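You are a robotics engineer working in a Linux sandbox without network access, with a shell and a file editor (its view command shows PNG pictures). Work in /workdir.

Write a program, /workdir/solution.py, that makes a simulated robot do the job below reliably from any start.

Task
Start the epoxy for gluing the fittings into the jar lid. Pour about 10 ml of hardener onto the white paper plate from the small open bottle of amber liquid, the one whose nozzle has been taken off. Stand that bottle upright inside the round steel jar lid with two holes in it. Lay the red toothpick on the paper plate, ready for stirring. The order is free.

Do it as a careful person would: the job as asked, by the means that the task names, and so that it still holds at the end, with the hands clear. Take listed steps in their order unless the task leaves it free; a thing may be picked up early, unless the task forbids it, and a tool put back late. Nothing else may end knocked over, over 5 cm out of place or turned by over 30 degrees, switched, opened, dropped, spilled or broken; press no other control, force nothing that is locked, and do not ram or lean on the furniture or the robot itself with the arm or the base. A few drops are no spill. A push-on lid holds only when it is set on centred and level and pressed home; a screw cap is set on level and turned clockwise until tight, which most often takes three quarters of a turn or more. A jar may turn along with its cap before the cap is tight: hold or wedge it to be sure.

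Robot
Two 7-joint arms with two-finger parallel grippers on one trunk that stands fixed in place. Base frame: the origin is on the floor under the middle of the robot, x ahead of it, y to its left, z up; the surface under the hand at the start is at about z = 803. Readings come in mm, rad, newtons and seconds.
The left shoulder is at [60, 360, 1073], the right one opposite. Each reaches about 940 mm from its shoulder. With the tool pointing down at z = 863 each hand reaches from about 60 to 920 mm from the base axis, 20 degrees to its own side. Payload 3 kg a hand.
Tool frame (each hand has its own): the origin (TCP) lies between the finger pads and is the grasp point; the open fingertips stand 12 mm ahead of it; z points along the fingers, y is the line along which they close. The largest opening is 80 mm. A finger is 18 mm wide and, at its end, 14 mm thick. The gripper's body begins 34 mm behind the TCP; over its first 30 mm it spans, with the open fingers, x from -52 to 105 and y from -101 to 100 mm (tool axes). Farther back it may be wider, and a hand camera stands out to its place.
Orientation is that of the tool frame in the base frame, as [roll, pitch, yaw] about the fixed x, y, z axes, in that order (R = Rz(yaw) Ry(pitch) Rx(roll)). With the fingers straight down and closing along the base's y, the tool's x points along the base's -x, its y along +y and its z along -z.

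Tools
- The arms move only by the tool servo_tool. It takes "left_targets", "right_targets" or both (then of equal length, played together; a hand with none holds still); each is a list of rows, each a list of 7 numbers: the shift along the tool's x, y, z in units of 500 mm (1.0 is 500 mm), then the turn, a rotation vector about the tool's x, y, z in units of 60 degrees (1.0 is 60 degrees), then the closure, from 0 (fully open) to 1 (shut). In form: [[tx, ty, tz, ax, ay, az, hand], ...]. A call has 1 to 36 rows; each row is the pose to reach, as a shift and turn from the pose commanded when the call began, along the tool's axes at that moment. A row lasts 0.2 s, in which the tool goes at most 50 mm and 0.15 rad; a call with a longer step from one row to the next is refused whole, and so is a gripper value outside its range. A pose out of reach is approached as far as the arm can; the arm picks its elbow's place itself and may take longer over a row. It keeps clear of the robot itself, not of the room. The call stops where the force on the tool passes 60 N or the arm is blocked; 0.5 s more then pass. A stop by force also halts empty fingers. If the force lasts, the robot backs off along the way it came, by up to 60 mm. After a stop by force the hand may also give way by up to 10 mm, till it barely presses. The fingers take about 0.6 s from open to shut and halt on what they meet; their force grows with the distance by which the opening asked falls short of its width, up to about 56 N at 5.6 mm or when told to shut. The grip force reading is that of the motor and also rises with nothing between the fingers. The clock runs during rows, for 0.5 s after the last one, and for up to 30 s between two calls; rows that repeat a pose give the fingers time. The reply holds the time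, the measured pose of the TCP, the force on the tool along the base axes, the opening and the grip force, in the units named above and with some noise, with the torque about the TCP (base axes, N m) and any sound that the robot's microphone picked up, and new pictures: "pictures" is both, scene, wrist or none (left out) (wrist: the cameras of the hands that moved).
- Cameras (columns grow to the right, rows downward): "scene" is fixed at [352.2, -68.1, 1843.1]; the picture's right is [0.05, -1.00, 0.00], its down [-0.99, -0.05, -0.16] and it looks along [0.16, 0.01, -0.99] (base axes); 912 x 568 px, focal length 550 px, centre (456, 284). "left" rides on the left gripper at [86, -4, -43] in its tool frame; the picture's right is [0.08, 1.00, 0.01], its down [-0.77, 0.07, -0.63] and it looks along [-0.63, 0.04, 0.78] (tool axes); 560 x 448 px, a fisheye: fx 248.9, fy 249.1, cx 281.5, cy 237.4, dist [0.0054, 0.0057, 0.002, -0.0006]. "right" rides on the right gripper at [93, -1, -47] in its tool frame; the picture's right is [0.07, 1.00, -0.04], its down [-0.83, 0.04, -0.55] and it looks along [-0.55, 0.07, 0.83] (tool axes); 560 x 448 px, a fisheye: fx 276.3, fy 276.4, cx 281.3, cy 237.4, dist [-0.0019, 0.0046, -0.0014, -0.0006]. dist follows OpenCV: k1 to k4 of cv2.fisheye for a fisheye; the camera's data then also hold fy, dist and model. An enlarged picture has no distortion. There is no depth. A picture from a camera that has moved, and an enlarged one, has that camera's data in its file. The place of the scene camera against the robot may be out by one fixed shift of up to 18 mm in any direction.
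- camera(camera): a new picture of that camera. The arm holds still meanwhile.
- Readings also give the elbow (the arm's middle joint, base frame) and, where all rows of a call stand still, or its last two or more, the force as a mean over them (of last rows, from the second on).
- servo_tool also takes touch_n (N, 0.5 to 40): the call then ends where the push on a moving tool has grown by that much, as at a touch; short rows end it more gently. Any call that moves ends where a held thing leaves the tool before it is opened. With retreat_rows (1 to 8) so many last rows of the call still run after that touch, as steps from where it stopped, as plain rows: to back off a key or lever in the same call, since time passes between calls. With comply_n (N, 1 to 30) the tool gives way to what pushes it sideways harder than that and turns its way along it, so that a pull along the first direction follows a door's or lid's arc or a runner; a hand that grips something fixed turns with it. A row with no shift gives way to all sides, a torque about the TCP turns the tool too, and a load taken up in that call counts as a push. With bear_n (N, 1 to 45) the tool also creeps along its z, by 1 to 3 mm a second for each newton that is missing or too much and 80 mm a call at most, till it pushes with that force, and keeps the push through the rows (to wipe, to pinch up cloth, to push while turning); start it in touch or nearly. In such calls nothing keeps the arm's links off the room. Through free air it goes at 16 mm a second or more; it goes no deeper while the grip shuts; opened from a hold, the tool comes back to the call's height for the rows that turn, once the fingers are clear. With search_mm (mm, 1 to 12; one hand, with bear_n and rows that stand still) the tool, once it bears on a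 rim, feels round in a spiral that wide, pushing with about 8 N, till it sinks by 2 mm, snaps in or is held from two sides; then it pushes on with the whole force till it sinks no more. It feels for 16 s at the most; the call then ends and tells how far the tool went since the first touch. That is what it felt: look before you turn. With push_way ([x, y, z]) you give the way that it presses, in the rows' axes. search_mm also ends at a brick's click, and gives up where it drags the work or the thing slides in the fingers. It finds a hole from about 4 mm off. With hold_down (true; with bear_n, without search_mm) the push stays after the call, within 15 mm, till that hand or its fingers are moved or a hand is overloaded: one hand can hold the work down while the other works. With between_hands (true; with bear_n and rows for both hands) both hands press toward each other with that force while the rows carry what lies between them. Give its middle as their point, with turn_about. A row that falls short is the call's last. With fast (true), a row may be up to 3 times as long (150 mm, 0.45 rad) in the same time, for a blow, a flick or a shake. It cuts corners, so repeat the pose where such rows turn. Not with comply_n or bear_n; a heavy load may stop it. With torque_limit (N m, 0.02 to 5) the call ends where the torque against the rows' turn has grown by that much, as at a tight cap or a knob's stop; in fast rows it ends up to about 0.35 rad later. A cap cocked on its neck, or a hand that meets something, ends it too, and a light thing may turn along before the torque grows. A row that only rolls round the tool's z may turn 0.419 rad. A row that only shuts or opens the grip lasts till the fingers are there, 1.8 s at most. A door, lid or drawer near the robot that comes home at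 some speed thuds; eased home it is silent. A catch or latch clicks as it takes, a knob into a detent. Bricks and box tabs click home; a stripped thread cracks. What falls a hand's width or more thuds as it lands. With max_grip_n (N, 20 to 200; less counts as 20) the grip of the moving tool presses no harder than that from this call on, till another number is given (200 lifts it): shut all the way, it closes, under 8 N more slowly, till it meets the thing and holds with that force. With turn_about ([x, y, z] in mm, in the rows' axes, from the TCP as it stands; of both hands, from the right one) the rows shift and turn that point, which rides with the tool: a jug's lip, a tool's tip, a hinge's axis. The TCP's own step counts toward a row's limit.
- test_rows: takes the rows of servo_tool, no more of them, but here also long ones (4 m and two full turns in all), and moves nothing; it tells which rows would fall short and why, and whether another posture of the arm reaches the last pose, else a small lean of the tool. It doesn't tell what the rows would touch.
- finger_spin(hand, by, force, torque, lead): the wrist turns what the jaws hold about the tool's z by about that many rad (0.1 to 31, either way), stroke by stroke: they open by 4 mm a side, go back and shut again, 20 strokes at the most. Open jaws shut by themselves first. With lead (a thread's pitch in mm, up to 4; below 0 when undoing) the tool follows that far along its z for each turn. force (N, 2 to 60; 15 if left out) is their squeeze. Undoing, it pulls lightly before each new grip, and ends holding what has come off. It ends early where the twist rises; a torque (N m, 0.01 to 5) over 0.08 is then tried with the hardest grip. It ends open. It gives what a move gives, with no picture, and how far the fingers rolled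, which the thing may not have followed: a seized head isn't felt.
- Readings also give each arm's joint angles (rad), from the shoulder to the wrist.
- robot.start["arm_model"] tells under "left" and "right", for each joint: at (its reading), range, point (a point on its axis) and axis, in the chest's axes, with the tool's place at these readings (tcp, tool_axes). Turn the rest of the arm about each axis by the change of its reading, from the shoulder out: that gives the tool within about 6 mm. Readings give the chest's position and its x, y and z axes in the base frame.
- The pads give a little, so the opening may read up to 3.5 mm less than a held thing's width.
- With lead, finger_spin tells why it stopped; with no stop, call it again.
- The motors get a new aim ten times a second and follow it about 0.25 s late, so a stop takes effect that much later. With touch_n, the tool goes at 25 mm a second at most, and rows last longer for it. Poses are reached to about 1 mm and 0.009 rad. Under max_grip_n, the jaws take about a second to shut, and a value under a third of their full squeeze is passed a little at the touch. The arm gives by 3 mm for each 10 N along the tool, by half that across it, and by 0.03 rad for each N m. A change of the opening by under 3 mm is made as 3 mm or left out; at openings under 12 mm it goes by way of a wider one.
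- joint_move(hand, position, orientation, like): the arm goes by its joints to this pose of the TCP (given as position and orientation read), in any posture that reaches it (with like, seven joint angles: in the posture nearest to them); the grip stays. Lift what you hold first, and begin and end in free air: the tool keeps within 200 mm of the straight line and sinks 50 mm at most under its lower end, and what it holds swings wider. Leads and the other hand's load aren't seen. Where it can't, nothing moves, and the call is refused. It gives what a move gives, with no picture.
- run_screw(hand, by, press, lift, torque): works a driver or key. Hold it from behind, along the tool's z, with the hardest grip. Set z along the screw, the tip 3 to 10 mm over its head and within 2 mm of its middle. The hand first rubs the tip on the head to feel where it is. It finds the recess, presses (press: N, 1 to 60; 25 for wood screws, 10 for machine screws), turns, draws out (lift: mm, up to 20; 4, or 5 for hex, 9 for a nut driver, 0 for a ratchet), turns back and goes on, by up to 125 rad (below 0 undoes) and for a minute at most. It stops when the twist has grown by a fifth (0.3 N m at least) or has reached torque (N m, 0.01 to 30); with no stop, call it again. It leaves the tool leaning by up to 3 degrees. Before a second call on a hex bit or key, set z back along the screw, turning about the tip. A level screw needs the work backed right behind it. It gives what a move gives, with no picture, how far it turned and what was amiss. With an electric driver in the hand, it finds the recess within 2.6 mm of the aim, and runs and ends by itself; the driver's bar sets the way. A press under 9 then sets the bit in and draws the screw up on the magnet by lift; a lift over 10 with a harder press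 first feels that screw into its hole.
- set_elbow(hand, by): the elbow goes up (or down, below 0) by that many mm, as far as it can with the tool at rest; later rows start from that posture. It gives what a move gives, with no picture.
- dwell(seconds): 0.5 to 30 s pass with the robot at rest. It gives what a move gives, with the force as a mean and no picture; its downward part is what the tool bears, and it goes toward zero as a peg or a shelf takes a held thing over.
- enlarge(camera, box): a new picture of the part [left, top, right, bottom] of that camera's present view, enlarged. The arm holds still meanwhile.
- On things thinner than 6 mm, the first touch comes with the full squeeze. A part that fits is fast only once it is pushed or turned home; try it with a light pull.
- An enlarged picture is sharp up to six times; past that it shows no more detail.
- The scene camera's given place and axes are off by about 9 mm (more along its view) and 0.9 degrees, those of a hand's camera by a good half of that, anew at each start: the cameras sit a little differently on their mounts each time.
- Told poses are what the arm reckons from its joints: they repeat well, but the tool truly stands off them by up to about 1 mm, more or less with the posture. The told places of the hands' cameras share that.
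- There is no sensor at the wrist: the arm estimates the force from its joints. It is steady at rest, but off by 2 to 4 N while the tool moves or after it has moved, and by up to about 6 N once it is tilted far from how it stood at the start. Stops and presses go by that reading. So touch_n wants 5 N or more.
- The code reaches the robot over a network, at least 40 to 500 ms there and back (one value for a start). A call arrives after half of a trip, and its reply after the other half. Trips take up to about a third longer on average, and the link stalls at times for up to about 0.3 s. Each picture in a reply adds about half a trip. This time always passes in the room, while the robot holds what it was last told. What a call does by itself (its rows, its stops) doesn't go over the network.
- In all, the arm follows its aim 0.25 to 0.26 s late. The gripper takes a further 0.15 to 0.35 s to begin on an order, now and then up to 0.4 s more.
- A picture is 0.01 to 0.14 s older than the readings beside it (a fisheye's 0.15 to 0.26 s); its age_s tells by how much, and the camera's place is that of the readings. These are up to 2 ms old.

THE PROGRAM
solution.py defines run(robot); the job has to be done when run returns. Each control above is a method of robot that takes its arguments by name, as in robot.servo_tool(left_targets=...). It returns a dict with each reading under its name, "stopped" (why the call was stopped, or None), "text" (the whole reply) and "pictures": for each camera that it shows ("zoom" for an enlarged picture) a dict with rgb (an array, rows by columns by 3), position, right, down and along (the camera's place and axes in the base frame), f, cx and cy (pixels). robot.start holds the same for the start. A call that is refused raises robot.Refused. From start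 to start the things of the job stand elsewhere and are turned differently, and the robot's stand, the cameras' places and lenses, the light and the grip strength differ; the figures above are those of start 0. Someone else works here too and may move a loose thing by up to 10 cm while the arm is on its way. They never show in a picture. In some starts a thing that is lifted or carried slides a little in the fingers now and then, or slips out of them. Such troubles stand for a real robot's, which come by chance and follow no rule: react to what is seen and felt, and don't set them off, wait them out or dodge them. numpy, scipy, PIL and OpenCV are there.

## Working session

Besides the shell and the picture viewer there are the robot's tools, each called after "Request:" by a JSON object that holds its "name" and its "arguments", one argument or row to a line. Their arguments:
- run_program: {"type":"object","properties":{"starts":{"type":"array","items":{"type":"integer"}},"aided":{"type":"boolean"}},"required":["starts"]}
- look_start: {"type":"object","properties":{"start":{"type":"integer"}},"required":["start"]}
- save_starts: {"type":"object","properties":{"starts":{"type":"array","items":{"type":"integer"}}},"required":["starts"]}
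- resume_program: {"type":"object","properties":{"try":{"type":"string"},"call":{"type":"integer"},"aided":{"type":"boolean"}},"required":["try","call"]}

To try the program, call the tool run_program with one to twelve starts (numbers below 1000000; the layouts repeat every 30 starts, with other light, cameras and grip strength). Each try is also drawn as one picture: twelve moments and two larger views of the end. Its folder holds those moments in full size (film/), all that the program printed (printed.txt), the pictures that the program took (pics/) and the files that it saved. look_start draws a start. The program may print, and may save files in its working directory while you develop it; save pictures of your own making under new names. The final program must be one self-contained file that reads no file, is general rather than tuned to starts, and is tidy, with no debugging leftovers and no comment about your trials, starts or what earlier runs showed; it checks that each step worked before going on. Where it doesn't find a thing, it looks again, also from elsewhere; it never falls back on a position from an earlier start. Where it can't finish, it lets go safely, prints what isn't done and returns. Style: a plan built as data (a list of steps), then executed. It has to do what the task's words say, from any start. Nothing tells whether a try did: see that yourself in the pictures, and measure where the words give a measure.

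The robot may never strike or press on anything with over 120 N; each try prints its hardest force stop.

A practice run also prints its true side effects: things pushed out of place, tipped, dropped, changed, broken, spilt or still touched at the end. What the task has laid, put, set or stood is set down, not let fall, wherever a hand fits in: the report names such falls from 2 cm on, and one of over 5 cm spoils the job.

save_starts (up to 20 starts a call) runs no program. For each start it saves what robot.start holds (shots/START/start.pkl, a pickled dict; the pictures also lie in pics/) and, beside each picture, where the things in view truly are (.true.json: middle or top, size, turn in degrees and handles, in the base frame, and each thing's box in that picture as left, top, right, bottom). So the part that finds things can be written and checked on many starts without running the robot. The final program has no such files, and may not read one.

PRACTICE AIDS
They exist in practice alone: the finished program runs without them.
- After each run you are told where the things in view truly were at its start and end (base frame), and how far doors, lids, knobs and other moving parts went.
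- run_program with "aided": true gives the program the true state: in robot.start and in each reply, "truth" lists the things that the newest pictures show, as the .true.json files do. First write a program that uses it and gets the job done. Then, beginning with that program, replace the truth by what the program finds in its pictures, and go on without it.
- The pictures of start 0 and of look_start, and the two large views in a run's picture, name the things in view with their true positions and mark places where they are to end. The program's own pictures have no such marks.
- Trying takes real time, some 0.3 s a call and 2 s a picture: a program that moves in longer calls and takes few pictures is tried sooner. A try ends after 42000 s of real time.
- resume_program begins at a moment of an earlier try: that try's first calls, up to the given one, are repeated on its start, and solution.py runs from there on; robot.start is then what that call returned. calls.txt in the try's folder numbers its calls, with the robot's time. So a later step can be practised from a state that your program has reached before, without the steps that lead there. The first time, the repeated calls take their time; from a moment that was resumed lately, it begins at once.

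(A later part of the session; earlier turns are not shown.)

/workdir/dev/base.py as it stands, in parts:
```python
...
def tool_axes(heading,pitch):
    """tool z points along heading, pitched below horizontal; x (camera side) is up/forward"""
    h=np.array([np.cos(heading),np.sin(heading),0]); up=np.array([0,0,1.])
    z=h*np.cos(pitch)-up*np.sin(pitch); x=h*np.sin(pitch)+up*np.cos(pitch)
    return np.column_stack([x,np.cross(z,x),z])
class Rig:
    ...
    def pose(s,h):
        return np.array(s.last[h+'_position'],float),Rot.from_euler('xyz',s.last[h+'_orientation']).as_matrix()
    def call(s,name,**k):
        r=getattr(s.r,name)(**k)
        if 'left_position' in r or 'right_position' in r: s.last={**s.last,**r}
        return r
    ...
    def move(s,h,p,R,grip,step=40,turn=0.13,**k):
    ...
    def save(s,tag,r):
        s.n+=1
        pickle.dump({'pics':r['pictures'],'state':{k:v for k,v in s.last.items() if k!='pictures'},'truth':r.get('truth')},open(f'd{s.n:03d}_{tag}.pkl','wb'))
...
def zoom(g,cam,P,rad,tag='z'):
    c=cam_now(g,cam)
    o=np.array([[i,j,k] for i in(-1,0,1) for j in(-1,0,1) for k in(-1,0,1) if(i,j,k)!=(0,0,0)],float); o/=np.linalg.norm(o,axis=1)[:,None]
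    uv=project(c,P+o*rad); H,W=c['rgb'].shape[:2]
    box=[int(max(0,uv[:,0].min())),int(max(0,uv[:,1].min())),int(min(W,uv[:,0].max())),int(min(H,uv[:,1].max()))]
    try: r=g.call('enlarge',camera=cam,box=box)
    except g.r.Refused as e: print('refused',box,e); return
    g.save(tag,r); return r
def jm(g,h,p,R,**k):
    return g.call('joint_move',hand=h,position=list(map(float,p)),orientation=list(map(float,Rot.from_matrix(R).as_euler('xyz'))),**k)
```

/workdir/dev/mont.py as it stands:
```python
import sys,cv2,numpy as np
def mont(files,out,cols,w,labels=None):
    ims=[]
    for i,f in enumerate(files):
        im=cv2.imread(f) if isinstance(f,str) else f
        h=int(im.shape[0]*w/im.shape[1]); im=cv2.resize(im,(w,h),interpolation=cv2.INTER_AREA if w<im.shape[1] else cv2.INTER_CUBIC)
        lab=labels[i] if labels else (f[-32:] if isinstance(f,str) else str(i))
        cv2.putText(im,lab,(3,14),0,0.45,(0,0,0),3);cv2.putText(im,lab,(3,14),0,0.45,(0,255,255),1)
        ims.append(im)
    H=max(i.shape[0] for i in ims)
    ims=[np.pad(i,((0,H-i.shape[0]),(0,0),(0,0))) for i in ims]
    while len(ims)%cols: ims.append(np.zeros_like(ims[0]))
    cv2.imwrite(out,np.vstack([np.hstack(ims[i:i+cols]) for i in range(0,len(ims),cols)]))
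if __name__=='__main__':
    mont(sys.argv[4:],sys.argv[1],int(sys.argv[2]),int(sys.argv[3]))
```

```bash
cd /workdir; head -12 runs/005_start4/printed.txt | cut -c1-200; ls runs/005_start4/pics | grep png | head -12 | tr '\n' ' '; python3 dev/mont.py view/a.jpg 3 500 $(ls runs/005_start4/pics/*.png | grep -v 000_ | head -6)
```

```text
clock: 18.8
left_position: [464.7, 132.6, 979.6]
left_orientation: [-3.135, -1.215, -0.517]
left_ft_force: [-1.8, -0.6, -0.4]
left_mean force: [-1.84, -0.6, -0.44]
left_ft_torque: [-0.12, -0.18, 0.2]
left_gripper_width: 0.0
left_grasp_force: 12.2
left_joint angles: [-0.679, -1.41, 1.656, 2.819, 2.852, 0.845, 1.646]
left_elbow: [
[{'name': 'epoxy hardener bottle', 'centre': [533.0, 94.0, 854.0], 'size': [45.0, 45.0, 116.0], 'yaw': -161.0, 'tilt': 0, 'foot_top_z': [796.0, 912.0]}, {'name': 'paper plate', 'centre': [747.0, 64.0,
30 22.4 [{'name': 'epoxy hardener bottle', 'centre': [533.0, 94.0, 854.0], 'size': [45.0, 45.0, 116.0], 'yaw': -161.0, 'tilt': 0, 'foot_top_z': [796.0, 912.0]}, {'name': 'paper plate', 'centre': [747.
000_left.png 000_right.png 000_scene.png 002_right.png 003_zoom.png 011_left.png 012_left.png 014_left.png 015_left.png 016_zoom.png 019_zoom.png 020_left.png 
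```

View /workdir/view/a.jpg

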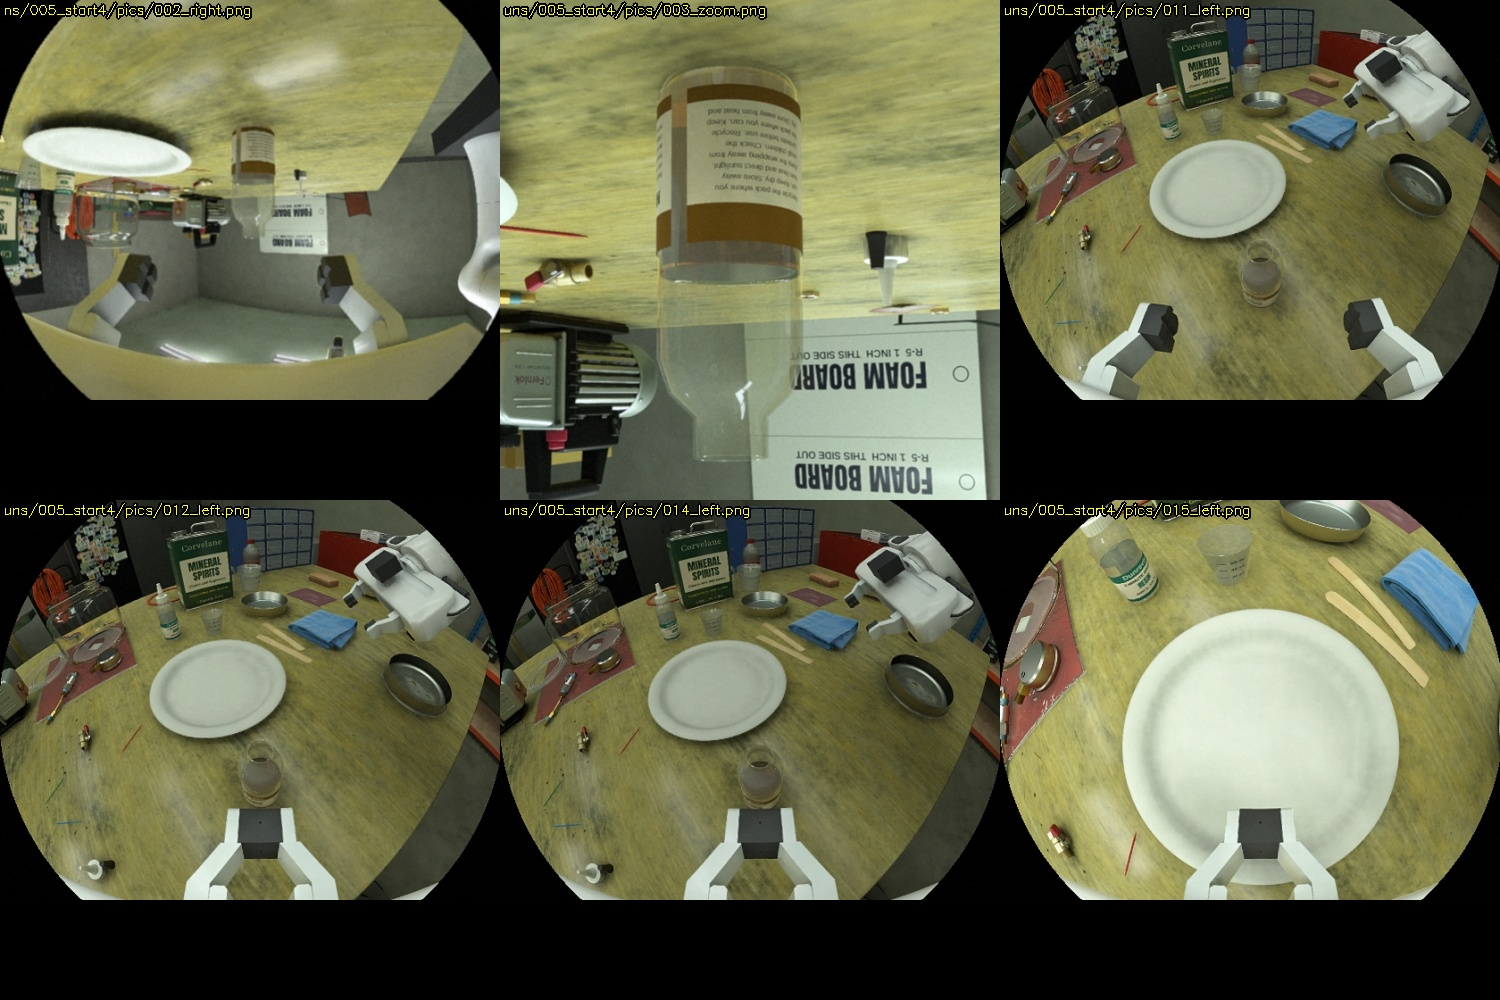

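```bash
cd /workdir; cat > dev/kin.py <<'E'
import numpy as np,pickle,sys
sys.path.insert(0,'dev')
from base import *
class Kin:
    def __init__(s,m,chest=np.array([0,0,1073.])):
        s.at=np.array(m['at']); s.lo,s.hi=np.array(m['range']).T
        s.pt=np.array(m['point'])+chest; s.ax=np.array(m['axis']); s.ax/=np.linalg.norm(s.ax,axis=1)[:,None]
        s.tcp=np.array(m['tcp'])+chest; s.R=np.array(m['tool_axes']).T
        s.K=np.array([np.cross(np.eye(3),a) for a in s.ax])
    def fk(s,q):
        n=len(q); R=np.tile(np.eye(3),(n,1,1)); t=np.zeros((n,3)); P=[];A=[]
        for j in range(7):
            p=R@s.pt[j]+t; P.append(p); A.append(R@s.ax[j])
            a=(q[:,j]-s.at[j])[:,None,None]
            R=R@(np.eye(3)+np.sin(a)*s.K[j]+(1-np.cos(a))*s.K[j]@s.K[j]); t=p-R@s.pt[j]
        return R@s.tcp+t,R@s.R,np.stack(P,1),np.stack(A,1)
    def ik(s,q,p,R,it=60,gain=0.05):
        q=q.copy()
        for i in range(it):
            pp,RR,P,A=s.fk(q)
            J=np.concatenate([np.cross(A,pp[:,None]-P)/300,A],2).transpose(0,2,1)
            e=np.concatenate([(p-pp)/300,Rot.from_matrix(R@RR.transpose(0,2,1)).as_rotvec()],1)
            Ji=J.transpose(0,2,1)@np.linalg.inv(J@J.transpose(0,2,1)+1e-3*np.eye(6))
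            g=np.clip(gain*(1/(q-s.lo+.1)**2-1/(s.hi-q+.1)**2),-.2,.2)*(i<it-4)
            dq=(Ji@(e-(J@g[...,None])[...,0])[...,None])[...,0]+g
            dq*=np.minimum(1,0.4/(np.abs(dq).max(1,keepdims=True)+1e-9))
            q=np.clip(q+dq,s.lo,s.hi)
        return q,np.linalg.norm(e,axis=1)
    def margin(s,q): return np.minimum(q-s.lo,s.hi-q).min(-1)
if __name__=='__main__':
    d=pickle.load(open('shots/1/start.pkl','rb')); k=Kin(d['arm_model']['right'])
    rng=np.random.default_rng(0)
    hs=range(-135,136,15)
    for pitch,z in((20,860),(35,880),(60,900),(90,880),(115,870)):
        print('pitch',pitch,'   ',*[f'{h:4d}' for h in hs])
        for r in range(350,951,75):
            row=[]
            for h in hs:
                N=24
                q0=k.at+rng.normal(size=(N,7))*[.6,.3,.6,.3,1,.5,0]; q0[:,6]=rng.uniform(k.lo[6],k.hi[6],N); q0=np.clip(q0,k.lo,k.hi)
                q,e=k.ik(q0,np.array([60+r,-360,z]),tool_axes(np.radians(h),np.radians(pitch)))
                P=k.fk(q)[2]
                ok=(e<.005)&(P[:,3,2]>1120)
                row.append(f'{k.margin(q[ok]).max():4.2f}' if ok.any() else '   -')
            print('  r',r,'     ',*row)
E
python3 dev/kin.py
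```

```text
pitch 20     -135 -120 -105  -90  -75  -60  -45  -30  -15    0   15   30   45   60   75   90  105  120  135
  r 350       0.88 0.77 0.65 0.51 0.38 0.24 0.25 0.04    -    -    - 0.04 0.13 0.24 0.38 0.51 0.65 0.77 0.88
  r 425       1.09 1.02 0.88 0.72 0.57 0.43 0.34 0.32 0.17    - 0.16 0.25 0.33 0.43 0.57 0.72 0.88 1.02 1.09
  r 500       0.91 1.00 1.10 0.95 0.78 0.64 0.54 0.54 0.15    - 0.15 0.47 0.59 0.64 0.78 0.95 1.10 1.00 0.91
  r 575       0.66 0.80 0.93 1.04 1.02 0.87 0.80 0.56 0.14    - 0.14 0.55 0.77 0.87 1.02 1.04 0.93 0.80 0.66
  r 650          -    - 0.71 0.87 0.99 1.08 1.02 0.61 0.16    - 0.16 0.62 1.02 1.08 0.99 0.87 0.71    -    -
  r 725          -    -    - 0.62 0.80 0.91 0.99 0.70 0.21    - 0.21 0.70 0.99 0.91 0.80 0.62    -    -    -
  r 800          -    -    -    -    - 0.69 0.80 0.83 0.31    - 0.32 0.83 0.79 0.69    -    -    -    -    -
  r 875          -    -    -    -    -    -    - 0.57 0.56    -    - 0.57    -    -    -    -    -    -    -
  r 950          -    -    -    -    -    -    -    -    -    -    -    -    -    -    -    -    -    -    -
pitch 35     -135 -120 -105  -90  -75  -60  -45  -30  -15    0   15   30   45   60   75   90  105  120  135
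  r 350       0.72 0.63 0.52 0.40 0.29 0.18 0.17 0.08 0.06    - 0.06 0.21 0.11 0.18 0.28 0.40 0.52 0.63 0.71
  r 425       0.99 0.87 0.75 0.62 0.50 0.39 0.32 0.29 0.24    - 0.18 0.35 0.45 0.39 0.49 0.62 0.75 0.88 0.99
  r 500       1.12 1.15 1.00 0.85 0.72 0.61 0.54 0.52 0.24 0.09 0.23 0.52 0.54 0.61 0.72 0.85 1.00 1.15 1.12
  r 575       0.90 1.00 1.10 1.11 0.96 0.84 0.77 0.71 0.36 0.19 0.33 0.71 0.77 0.84 0.96 1.11 1.10 1.00 0.90
  r 650          - 0.74 0.89 1.01 1.11 1.10 1.02 0.82 0.44 0.25 0.43 0.83 1.02 1.09 1.11 1.01 0.89 0.74    -
  r 725          -    -    - 0.78 0.92 1.01 1.07 0.99 0.57 0.38 0.57 0.98 1.07 1.01 0.92 0.78    -    -    -
  r 800          -    -    -    - 0.63 0.78 0.86 0.89 0.85 0.63 0.79 0.89 0.86 0.78 0.63    -    -    -    -
  r 875          -    -    -    -    -    - 0.56 0.62 0.61 0.51 0.44 0.58 0.56    -    -    -    -    -    -
  r 950          -    -    -    -    -    -    -    -    -    -    -    -    -    -    -    -    -    -    -
pitch 60     -135 -120 -105  -90  -75  -60  -45  -30  -15    0   15   30   45   60   75   90  105  120  135
  r 350       0.45 0.45 0.39 0.27 0.24 0.15 0.21 0.35 0.28 0.23 0.21 0.26 0.22 0.15 0.24 0.27 0.33 0.40 0.48
  r 425       0.70 0.64 0.58 0.48 0.42 0.36 0.33 0.33 0.47 0.50 0.44 0.33 0.34 0.37 0.41 0.53 0.61 0.64 0.71
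  r 500       0.98 0.90 0.82 0.75 0.70 0.60 0.55 0.54 0.55 0.56 0.55 0.54 0.57 0.62 0.67 0.75 0.83 0.91 1.00
  r 575       1.21 1.20 1.11 1.00 0.92 0.85 0.80 0.77 0.76 0.76 0.76 0.75 0.79 0.85 0.92 1.01 1.11 1.20 1.21
  r 650       0.97 1.04 1.11 1.17 1.19 1.12 1.05 1.01 0.91 0.83 0.87 0.65 0.70 0.85 0.99 1.13 1.11 1.04 0.97
  r 725          - 0.72 0.85 0.94 1.02 1.07 1.11 1.08 1.02 0.91 0.85 0.55 0.55 0.73 0.91 0.94 0.85 0.72    -
  r 800          -    -    -    - 0.72 0.82 0.88 0.92 0.93 0.86 0.67 0.34 0.40 0.55 0.67    -    -    -    -
  r 875          -    -    -    -    -    -    - 0.57 0.62 0.61    -    -    -    -    -    -    -    -    -
  r 950          -    -    -    -    -    -    -    -    -    -    -    -    -    -    -    -    -    -    -
pitch 90     -135 -120 -105  -90  -75  -60  -45  -30  -15    0   15   30   45   60   75   90  105  120  135
  r 350       0.25 0.23 0.25 0.21 0.25 0.25 0.22 0.22 0.24 0.24 0.25 0.27 0.26 0.27 0.26 0.23 0.24 0.25 0.24
  r 425       0.46 0.45 0.46 0.44 0.46 0.47 0.47 0.47 0.39 0.47 0.25 0.28 0.49 0.28 0.48 0.47 0.44 0.44 0.39
  r 500       0.71 0.72 0.69 0.68 0.72 0.65 0.72 0.69 0.72 0.70 0.73 0.72 0.48 0.72 0.69 0.72 0.72 0.65 0.64
  r 575       0.92 0.92 0.94 0.92 0.92 0.94 0.92 0.94 0.93 0.94 0.78 0.66 0.39 0.66 0.73 0.88 0.93 0.95 0.92
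  r 650       1.19 1.19 1.19 1.19 1.19 1.19 1.19 1.14 1.07 0.89 0.69 0.59 0.34 0.59 0.68 0.87 1.04 1.17 1.19
  r 725       0.97 0.97 0.97 0.97 0.97 0.97 0.97 0.97 0.93 0.79 0.59 0.47 0.22 0.40 0.58 0.78 0.93 0.97 0.97
  r 800       0.59 0.59 0.59 0.59 0.59 0.59 0.59 0.59 0.59 0.57 0.39 0.13    - 0.13 0.39 0.57 0.59 0.59 0.59
  r 875          -    -    -    -    -    -    -    -    -    -    -    -    -    -    -    -    -    -    -
  r 950          -    -    -    -    -    -    -    -    -    -    -    -    -    -    -    -    -    -    -
pitch 115     -135 -120 -105  -90  -75  -60  -45  -30  -15    0   15   30   45   60   75   90  105  120  135
  r 350       0.15 0.17 0.24 0.24 0.30 0.36 0.41 0.43 0.49 0.51 0.51 0.50 0.47 0.43 0.32 0.26 0.20 0.16 0.27
  r 425       0.36 0.38 0.42 0.48 0.54 0.59 0.66 0.71 0.72 0.72 0.77 0.65 0.58 0.49 0.55 0.48 0.42 0.38 0.37
  r 500       0.58 0.61 0.67 0.73 0.79 0.85 0.91 0.95 0.96 0.85 0.76 0.71 0.52 0.46 0.65 0.72 0.64 0.60 0.55
  r 575       0.82 0.86 0.92 1.00 1.07 1.13 1.16 1.07 0.95 0.80 0.64 0.60 0.38 0.42 0.55 0.71 0.87 0.81 0.73
  r 650       1.07 1.13 1.18 1.14 1.09 1.04 0.99 0.94 0.87 0.72 0.56 0.42 0.23 0.27 0.52 0.66 0.86 0.99 0.91
  r 725       1.05 1.02 0.97 0.91 0.84 0.75 0.64    -    -    -    -    -    - 0.11 0.41 0.58 0.77 0.90 1.00
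  r 800       0.82 0.76 0.67    -    -    -    -    -    -    -    -    -    -    -    -    - 0.62 0.75 0.82
  r 875          -    -    -    -    -    -    -    -    -    -    -    -    -    -    -    -    -    -    -
  r 950          -    -    -    -    -    -    -    -    -    -    -    -    -    -    -    -    -    -    -
```

```bash
cd /workdir; cat > dev/e2.py <<'E'
def run(robot):
    g=Rig(robot)
    T={t['name']:t for t in robot.start['truth']}
    b=np.array(T['epoxy hardener bottle']['centre']); z0=b[2]-58
    pl=np.array(T['paper plate']['centre']); pl[2]=z0
    hd=np.arctan2(b[1]-360,b[0]-60)-np.radians(80)
    Rr=tool_axes(np.radians(50),np.radians(55))@np.diag([-1,-1,1])
    jm(g,'right',pl+[-160,-170,250],Rr)
    g.move('right',pl+[-160,-170,150],Rr,0)
    PI=25
    R=tool_axes(hd,np.radians(PI))
    g.move('left',b-R[:,2]*90+[0,0,130],R,0)
    G=b+[0,0,12]
    r=g.move('left',G-R[:,2]*70,R,0,pictures='wrist')
    r=g.move('left',G,R,0,step=10,pictures='wrist'); g.save('pre',r)
    r=g.call('servo_tool',left_targets=[[0,0,0,0,0,0,1]]*2,max_grip_n=20,pictures='wrist'); print(r['text'][:330]); g.save('grip',r)
    zoom(g,'right',G,150,'hand')
    r=g.move('left',G+[0,0,80],R,1,step=15,pictures='wrist'); g.save('lift',r)
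    def tr(r): return [t for t in r['truth'] if t['name'] in('epoxy hardener bottle','paper plate')]
    print(tr(r))
    lip=R.T@(np.array([0,0,46.])+np.array([np.cos(hd),np.sin(hd),0])*11)
    hd=np.arctan2(pl[1]-360,pl[0]-60)-np.radians(90)
    h=np.array([np.cos(hd),np.sin(hd),0])
    for tilt in (30,50,60,65,70,74,78,82,86,90):
        Rt=tool_axes(hd,np.radians(PI+tilt))
        L=pl+[-25,0,45+116*np.cos(np.radians(tilt))]
        r=g.move('left',L-Rt@lip,Rt,1,step=25,turn=0.08,pictures='wrist'); g.save(f'w{tilt}',r)
        print(tilt,r['clock'],tr(r),r['left_joint angles'],[k for k in r if k not in robot.start])
        zoom(g,'right',L-[0,0,10]-h*30,90,f'r{tilt}')
        g.call('dwell',seconds=3)
        zoom(g,'scene',pl,130,f'l{tilt}')
    Rt=tool_axes(hd,np.radians(PI+40))
    g.move('left',pl+[0,0,140]-Rt@lip,Rt,1,step=25,turn=0.12)
    g.move('left',G+[0,0,80],R,1,step=25,pictures='both')
    zoom(g,'scene',pl,130,'plate')
    g.move('left',G+[0,0,-3],R,1,step=10,touch_n=6)
    g.call('servo_tool',left_targets=[[0,0,0,0,0,0,0]]*2)
    g.move('left',G-R[:,2]*70,R,0)
    print('.'*2500)
E
cat dev/base.py dev/e2.py > solution.py
```

```text
(no output)
```

Request:
{"name": "run_program", "arguments": {
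  "starts": [4],
  "aided": true
}}

```text
start 4: the program ran to its end; ended at 76 s after 54 calls; force stops 0; side effects: none; picture: runs/006_start4/film.png
truly, at the start (base frame, mm): epoxy hardener bottle middle [533.0, 94.0, 854.0], turned -161.0 degrees; paper plate middle [747.0, 64.0, 806.0], turned -103.0 degrees; steel jar lid middle [534.0, -290.0, 811.0], turned 177.0 degrees; red toothpick middle [711.0, 242.0, 797.0], turned 129.0 degrees; hardener tip cap middle [527.0, 327.0, 808.0], turned -85.0 degrees; hardener nozzle middle [525.0, 348.0, 817.0], turned -85.0 degrees; blue shop towel middle [787.0, -242.0, 808.0], its own corners [[720.0, -188.0, 799.0], [717.0, -200.0, 805.0], [703.0, -211.0, 806.0], [721.0, -188.0, 814.0]], 29% lying open; wooden mixing stick middle [777.0, -105.0, 797.0], turned 17.0 degrees; wooden mixing stick middle [822.0, -134.0, 797.0], turned 3.0 degrees; blue toothpick middle [612.0, 395.0, 797.0], turned -103.0 degrees
truly, at the end (base frame, mm): epoxy hardener bottle middle [533.0, 94.0, 854.0], turned -160.0 degrees; paper plate middle [747.0, 64.0, 806.0], turned -103.0 degrees; steel jar lid middle [534.0, -290.0, 811.0], turned 177.0 degrees; red toothpick middle [711.0, 242.0, 797.0], turned 129.0 degrees; wooden mixing stick middle [777.0, -105.0, 797.0], turned 17.0 degrees; wooden mixing stick middle [822.0, -134.0, 797.0], turned 3.0 degrees; blue shop towel middle [787.0, -242.0, 808.0], its own corners [[720.0, -188.0, 799.0], [717.0, -200.0, 805.0], [703.0, -211.0, 806.0], [721.0, -188.0, 814.0]], 29% lying open; brass ball valve middle [754.0, 340.0, 805.0], turned -85.0 degrees; red valve lever middle [767.0, 328.0, 809.0], turned to 24.0 degrees (shut 90.0, open 0.0);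 small mixing cup middle [930.0, -6.0, 823.0], turned -102.0 degrees; steel solvent dish middle [971.0, -180.0, 813.0], turned -47.0 degrees; resin nozzle middle [977.0, 93.0, 922.0], turned -64.0 degrees; resin tip cap middle [977.0, 93.0, 935.0], turned -64.0 degrees; epoxy resin bottle middle [977.0, 93.0, 854.0], turned -64.0 degrees; vacuum gauge middle [969.0, 280.0, 815.0], turned -151.0 degrees
truly, parts that move: red valve lever turns from 90 (shut) to 0 (open) degrees: 24 at the start, 24 to 24 on the way, 24 at the end
....................................................................................................................................................................................................................................................................................................................................................................................................................................................................................................................................................................................................................................................................................................................................................................................................................................................................................................................................................................................................................................................................................................................................................................................................................................................................................................................................................................................................................................................................................................................................................................................................................................................................................................................................................................................................................................................................................................................................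...............................................................................................................................................................................................................................................................................................................................................................................................................................................................................................................................................................................................................................................................
```

```bash
cd /workdir; R=runs/006_start4; head -22 $R/printed.txt | sed "s/'name': //g; s/'size': \[[^]]*\], //g; s/'foot_top_z'//g" | cut -c1-330; ls $R/pics | grep png | tr '\n' ' '; python3 dev/mont.py view/a.jpg 6 320 $(ls $R/pics/*.png | grep -v 000_ | tail -n +2 | head -36)
```

```text
clock: 13.0
left_position: [533.0, 94.2, 865.2]
left_orientation: [-3.14, -1.138, -1.908]
left_ft_force: [0.0, -0.3, 1.2]
left_mean force: [-0.15, 0.05, 1.14]
left_ft_torque: [0.19, -0.09, 0.13]
left_gripper_width: 43.9
left_grasp_force: 16.7
left_joint angles: [0.099, 0.51, 0.12, 2.107, 1.199, 1.215, 0.569]
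left_elbow: [283.9, 
[{'epoxy hardener bottle', 'centre': [533.0, 94.0, 935.0], 'yaw': -161.0, 'tilt': 0, : [877.0, 993.0]}, {'paper plate', 'centre': [747.0, 64.0, 806.0], 'yaw': -103.0, 'tilt': 0, : [796.0, 816.0]}]
30 17.3 [{'epoxy hardener bottle', 'centre': [737.0, 99.0, 899.0], 'yaw': -168.0, 'tilt': 30, : [832.0, 965.0]}, {'paper plate', 'centre': [747.0, 64.0, 806.0], 'yaw': -103.0, 'tilt': 0, : [796.0, 816.0]}] [0.248, 0.81, -0.012, 1.312, 0.653, 1.22, 1.112] ["left joints allow a turn about the tool's z of"]
50 22.7 [{'epoxy hardener bottle', 'centre': [743.0, 110.0, 887.0], 'yaw': -176.0, 'tilt': 50, : [826.0, 949.0]}, {'paper plate', 'centre': [747.0, 64.0, 806.0], 'yaw': -103.0, 'tilt': 0, : [796.0, 816.0]}] [0.419, 0.768, -0.148, 1.395, 0.422, 1.044, 1.248] ["left joints allow a turn about the tool's z of"]
60 27.7 [{'epoxy hardener bottle', 'centre': [743.0, 115.0, 881.0], 'yaw': 179.0, 'tilt': 60, : [824.0, 937.0]}, {'paper plate', 'centre': [747.0, 64.0, 806.0], 'yaw': -103.0, 'tilt': 0, : [796.0, 816.0]}] [0.513, 0.775, -0.229, 1.412, 0.291, 0.998, 1.351] ["left joints allow a turn about the tool's z of"]
65 32.5 [{'epoxy hardener bottle', 'centre': [744.0, 115.0, 876.0], 'yaw': 175.0, 'tilt': 65, : [823.0, 929.0]}, {'paper plate', 'centre': [747.0, 64.0, 806.0], 'yaw': -103.0, 'tilt': 0, : [796.0, 816.0]}] [0.562, 0.78, -0.267, 1.433, 0.23, 0.953, 1.396] ["left joints allow a turn about the tool's z of"]
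70 37.2 [{'epoxy hardener bottle', 'centre': [744.0, 117.0, 872.0], 'yaw': 172.0, 'tilt': 70, : [822.0, 921.0]}, {'paper plate', 'centre': [747.0, 64.0, 806.0], 'yaw': -103.0, 'tilt': 0, : [796.0, 816.0]}] [0.613, 0.796, -0.312, 1.435, 0.166, 0.941, 1.454] ["left joints allow a turn about the tool's z of"]
74 41.8 [{'epoxy hardener bottle', 'centre': [745.0, 117.0, 868.0], 'yaw': 170.0, 'tilt': 74, : [821.0, 914.0]}, {'paper plate', 'centre': [747.0, 64.0, 806.0], 'yaw': -103.0, 'tilt': 0, : [796.0, 816.0]}] [0.651, 0.815, -0.347, 1.428, 0.119, 0.939, 1.508] ["left joints allow a turn about the tool's z of"]
78 46.4 [{'epoxy hardener bottle', 'centre': [745.0, 117.0, 865.0], 'yaw': 166.0, 'tilt': 78, : [822.0, 907.0]}, {'paper plate', 'centre': [747.0, 64.0, 806.0], 'yaw': -103.0, 'tilt': 0, : [796.0, 816.0]}] [0.695, 0.826, -0.386, 1.445, 0.063, 0.906, 1.548] ["left joints allow a turn about the tool's z of"]
82 51.0 [{'epoxy hardener bottle', 'centre': [745.0, 117.0, 860.0], 'yaw': 163.0, 'tilt': 82, : [821.0, 899.0]}, {'paper plate', 'centre': [747.0, 64.0, 806.0], 'yaw': -103.0, 'tilt': 0, : [796.0, 816.0]}] [0.733, 0.855, -0.421, 1.424, 0.017, 0.925, 1.597] ["left joints allow a turn about the tool's z of"]
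86 55.7 [{'epoxy hardener bottle', 'centre': [744.0, 117.0, 856.0], 'yaw': 160.0, 'tilt': 86, : [821.0, 892.0]}, {'paper plate', 'centre': [747.0, 64.0, 806.0], 'yaw': -103.0, 'tilt': 0, : [796.0, 816.0]}] [0.773, 0.869, -0.456, 1.438, -0.028, 0.906, 1.649] ["left joints allow a turn about the tool's z of"]
90 60.7 [{'epoxy hardener bottle', 'centre': [744.0, 116.0, 853.0], 'yaw': 157.0, 'tilt': 90, : [821.0, 884.0]}, {'paper plate', 'centre': [747.0, 64.0, 806.0], 'yaw': -103.0, 'tilt': 0, : [796.0, 816.0]}] [0.808, 0.899, -0.489, 1.421, -0.068, 0.918, 1.691] ["left joints allow a turn about the tool's z of"]
STOP stopped in row 9 (left hand): the force on the tool changed by as much as was asked; the commanded pose now lies on the row's line, as far along as the tool got
000_left.png 000_right.png 000_scene.png 005_left.png 006_left.png 007_left.png 009_zoom.png 010_left.png 011_left.png 012_zoom.png 015_zoom.png 016_left.png 017_zoom.png 020_zoom.png 021_left.png 022_zoom.png 024_zoom.png 026_left.png 027_zoom.png 029_zoom.png 030_left.png 032_zoom.png 034_zoom.png 035_left.png 036_zoom.png 039_zoom.png 040_left.png 041_zoom.png 043_zoom.png 044_left.png 046_zoom.png 048_zoom.png 049_left.png 050_zoom.png 053_zoom.png 054_left.png 055_zoom.png 057_zoom.png 060_left.png 060_scene.png 061_zoom.png 
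```

View /workdir/view/a.jpg

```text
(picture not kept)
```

```bash
cd /workdir; R=runs/006_start4/pics; python3 dev/mont.py view/a.jpg 2 640 $R/054_left.png $R/060_left.png $R/055_zoom.png $R/061_zoom.png
```

```text
(no output)
```

View /workdir/view/a.jpg

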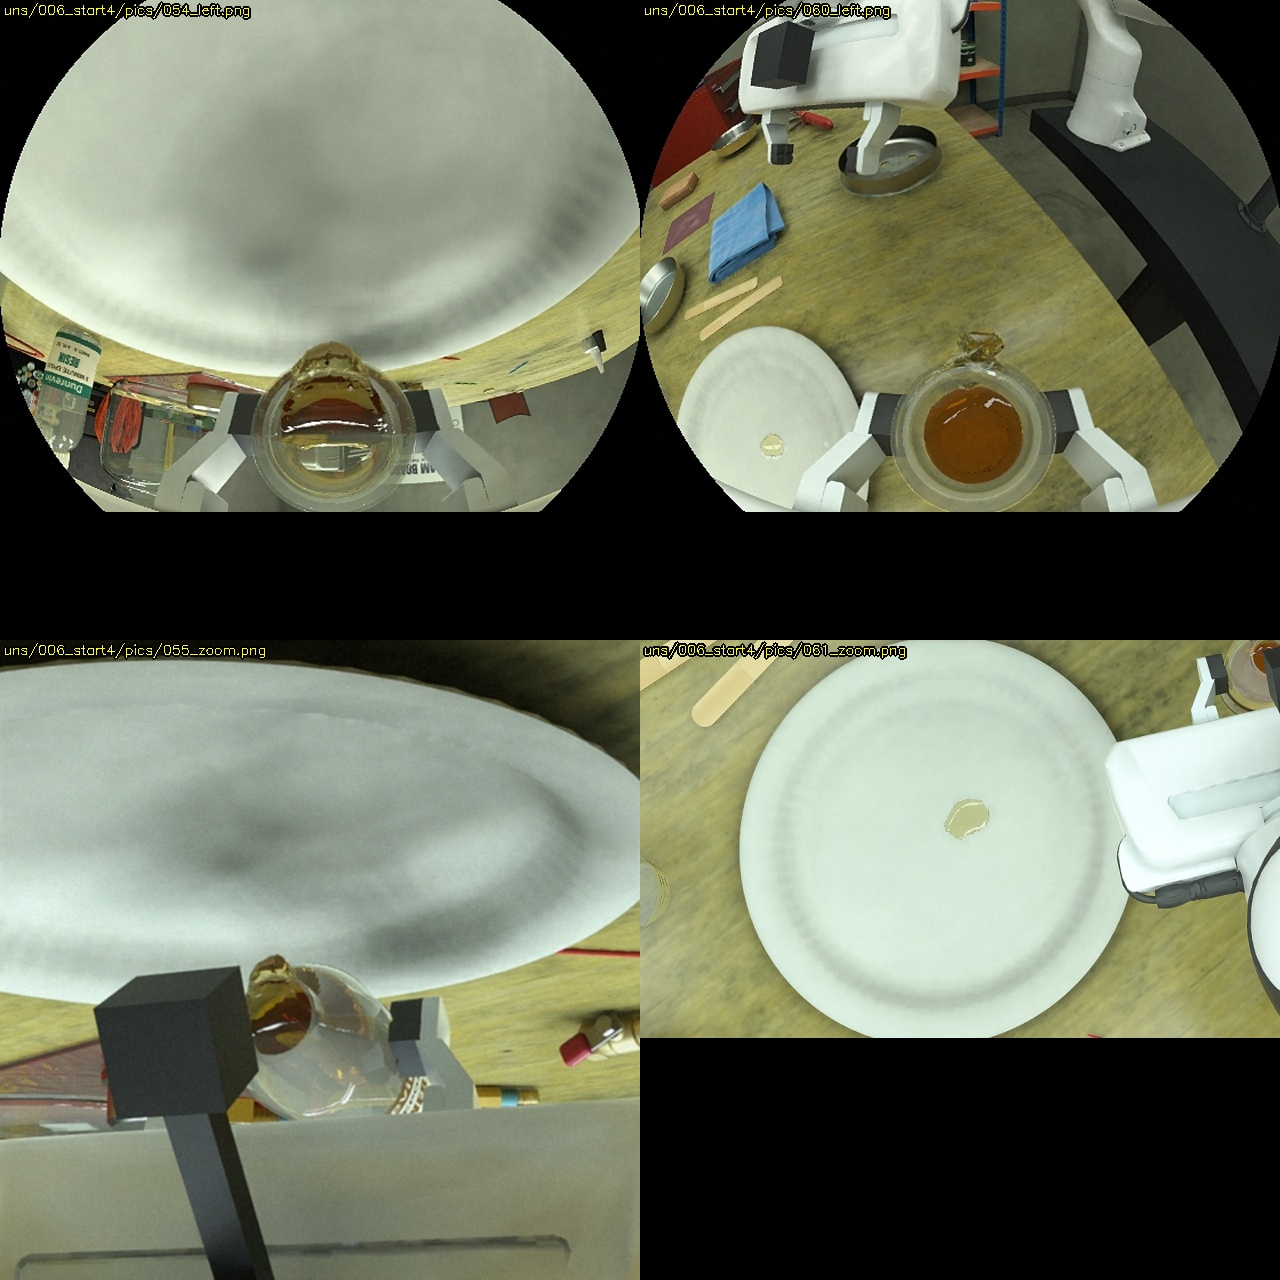

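```bash
cd /workdir; cat > dev/e3.py <<'E'
def run(robot):
    g=Rig(robot)
    T={t['name']:t for t in robot.start['truth']}
    b=np.array(T['epoxy hardener bottle']['centre']); z0=b[2]-58
    pl=np.array(T['paper plate']['centre']); pl[2]=z0
    hd=np.arctan2(b[1]-360,b[0]-60)-np.radians(80)
    Rr=tool_axes(np.radians(35),np.radians(50))@np.diag([-1,-1,1])
    jm(g,'right',pl+[-170,-150,250],Rr)
    PI=25
    R=tool_axes(hd,np.radians(PI))
    g.move('left',b-R[:,2]*90+[0,0,130],R,0)
    G=b+[0,0,12]
    r=g.move('left',G-R[:,2]*70,R,0)
    r=g.move('left',G,R,0,step=10)
    zoom(g,'left',b+[0,0,58],17,'level_open')
    r=g.call('servo_tool',left_targets=[[0,0,0,0,0,0,1]]*2,max_grip_n=20)
    r=g.move('left',G+[0,0,80],R,1,step=15)
    zoom(g,'left',b+[0,0,138],17,'level0')
    lip=R.T@(np.array([0,0,46.])+np.array([np.cos(hd),np.sin(hd),0])*11)
    hd=np.arctan2(pl[1]-360,pl[0]-60)-np.radians(90)
    h=np.array([np.cos(hd),np.sin(hd),0])
    def go(tilt,**k):
        Rt=tool_axes(hd,np.radians(PI+tilt))
        L=pl+[-25,0,38+max(0,116*np.cos(np.radians(tilt)))]
        return g.move('left',L-Rt@lip,Rt,1,step=25,**k)
    def level(tag):
        p,Rn=g.pose('left'); zoom(g,'left',p+Rn@R.T@[0,0,46.],17,tag)
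    go(0); level('level1')
    g.move('right',pl+[-170,-150,120],Rr,0)
    for t in (30,60,80): go(t,turn=.08)
    go(97,turn=.08)
    for i in range(10):
        r=g.call('camera',camera='left'); g.save('p',r)
        r=g.call('dwell',seconds=0.8); print(r['clock'],r['left_mean force'],r['left_ft_torque'])
    go(75,turn=.14,pictures='wrist')
    for i in range(3):
        r=g.call('dwell',seconds=2); r=g.call('camera',camera='left'); g.save('q',r)
    go(40); go(0)
    for i in range(4):
        level('level2'); zoom(g,'left',pl+[-25,0,3],60,'pud'); zoom(g,'right',pl+[-25,0,3],50,'pudside'); r=g.call('dwell',seconds=3*2**i); print(r['clock'],r['left_mean force'])
E
cat dev/base.py dev/e3.py > solution.py
```

```text
(no output)
```

Request:
{"name": "run_program", "arguments": {
  "starts": [4],
  "aided": true
}}

```text
start 4: the program ran to its end; ended at 101 s after 60 calls; force stops 0; side effects: hardener is still touched; picture: runs/007_start4/film.png
truly, at the start (base frame, mm): epoxy hardener bottle middle [533.0, 94.0, 854.0], turned -161.0 degrees; paper plate middle [747.0, 64.0, 806.0], turned -103.0 degrees; steel jar lid middle [534.0, -290.0, 811.0], turned 177.0 degrees; red toothpick middle [711.0, 242.0, 797.0], turned 129.0 degrees; hardener tip cap middle [527.0, 327.0, 808.0], turned -85.0 degrees; hardener nozzle middle [525.0, 348.0, 817.0], turned -85.0 degrees; blue shop towel middle [787.0, -242.0, 808.0], its own corners [[720.0, -188.0, 799.0], [717.0, -200.0, 805.0], [703.0, -211.0, 806.0], [721.0, -188.0, 814.0]], 29% lying open; wooden mixing stick middle [777.0, -105.0, 797.0], turned 17.0 degrees; wooden mixing stick middle [822.0, -134.0, 797.0], turned 3.0 degrees; blue toothpick middle [612.0, 395.0, 797.0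], turned -103.0 degrees
truly, at the end (base frame, mm): epoxy hardener bottle middle [727.0, 75.0, 893.0], turned -164.0 degrees; paper plate middle [747.0, 64.0, 806.0], turned -103.0 degrees; steel jar lid middle [534.0, -290.0, 811.0], turned 177.0 degrees; red toothpick middle [711.0, 242.0, 797.0], turned 129.0 degrees; wooden mixing stick middle [777.0, -105.0, 797.0], turned 17.0 degrees; small mixing cup middle [930.0, -6.0, 823.0], turned -102.0 degrees; resin nozzle middle [977.0, 93.0, 922.0], turned -64.0 degrees; wooden mixing stick middle [822.0, -134.0, 797.0], turned 3.0 degrees; resin tip cap middle [977.0, 93.0, 935.0], turned -64.0 degrees; epoxy resin bottle middle [977.0, 93.0, 854.0], turned -64.0 degrees; red valve lever middle [767.0, 328.0, 809.0], turned to 24.0 degrees (shut 90.0, open 0.0); blue shop towel middle [787.0, -242.0, 808.0], its own corners [[720.0, -188.0, 799.0], [717.0, -200.0, 805.0], [703.0, -211.0, 806.0], [721.0, -188.0, 814.0]], 29% lying open; brass ball valve middle [754.0, 340.0, 805.0], turned -85.0 degrees; vacuum gauge middle [969.0, 280.0, 815.0], turned -151.0 degrees; hardener tip cap middle [527.0, 327.0, 808.0], turned -85.0 degrees; hardener nozzle middle [525.0, 348.0, 817.0], turned -85.0 degrees
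truly, parts that move: red valve lever turns from 90 (shut) to 0 (open) degrees: 24 at the start, 24 to 24 on the way, 24 at the end
26.5 [-0.3, 0.91, -0.19] [-0.1, 0.06, 0.24]
27.9 [-0.34, 0.89, -0.11] [-0.09, 0.06, 0.25]
29.4 [-0.37, 0.88, -0.06] [-0.1, 0.06, 0.24]
30.8 [-0.39, 0.85, -0.04] [-0.1, 0.06, 0.23]
32.3 [-0.39, 0.81, -0.06] [-0.1, 0.06, 0.24]
33.8 [-0.38, 0.82, -0.02] [-0.1, 0.06, 0.25]
35.2 [-0.39, 0.85, 0.0] [-0.09, 0.06, 0.25]
36.7 [-0.42, 0.86, 0.0] [-0.09, 0.06, 0.24]
38.1 [-0.4, 0.84, -0.03] [-0.1, 0.06, 0.23]
39.5 [-0.4, 0.84, -0.04] [-0.09, 0.06, 0.25]
56.1 [-0.68, 0.13, -1.23]
63.0 [-0.7, 0.1, -1.22]
75.8 [-0.77, 0.09, -1.28]
100.7 [-0.79, 0.03, -1.4]
```

```bash
cd /workdir; cat > dev/pm.py <<'E'
import sys,pickle,glob,os,cv2
sys.path.insert(0,'dev')
from mont import mont
# pm.py out cols width pkl...
ims=[];lab=[]
for f in sys.argv[4:]:
    d=pickle.load(open(f,'rb'))
    for c,p in d['pics'].items():
        ims.append(p['rgb'][:,:,::-1].copy()); lab.append(os.path.basename(f)[:-4]+' %.1f'%d['state']['clock'])
mont(ims,sys.argv[1],int(sys.argv[2]),int(sys.argv[3]),lab)
E
R=runs/007_start4; python3 dev/pm.py view/a.jpg 5 340 $R/*_p.pkl $R/*_q.pkl;  python3 dev/pm.py view/b.jpg 5 360 $R/*level_open.pkl $R/*level0.pkl $R/*level1.pkl $(ls $R/*level2.pkl | sed -n '1p;4p')  $(ls $R/*pud.pkl| sed -n '1p;4p') $(ls $R/*pudside.pkl| sed -n '1p;2p;4p')
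```

```text
(no output)
```

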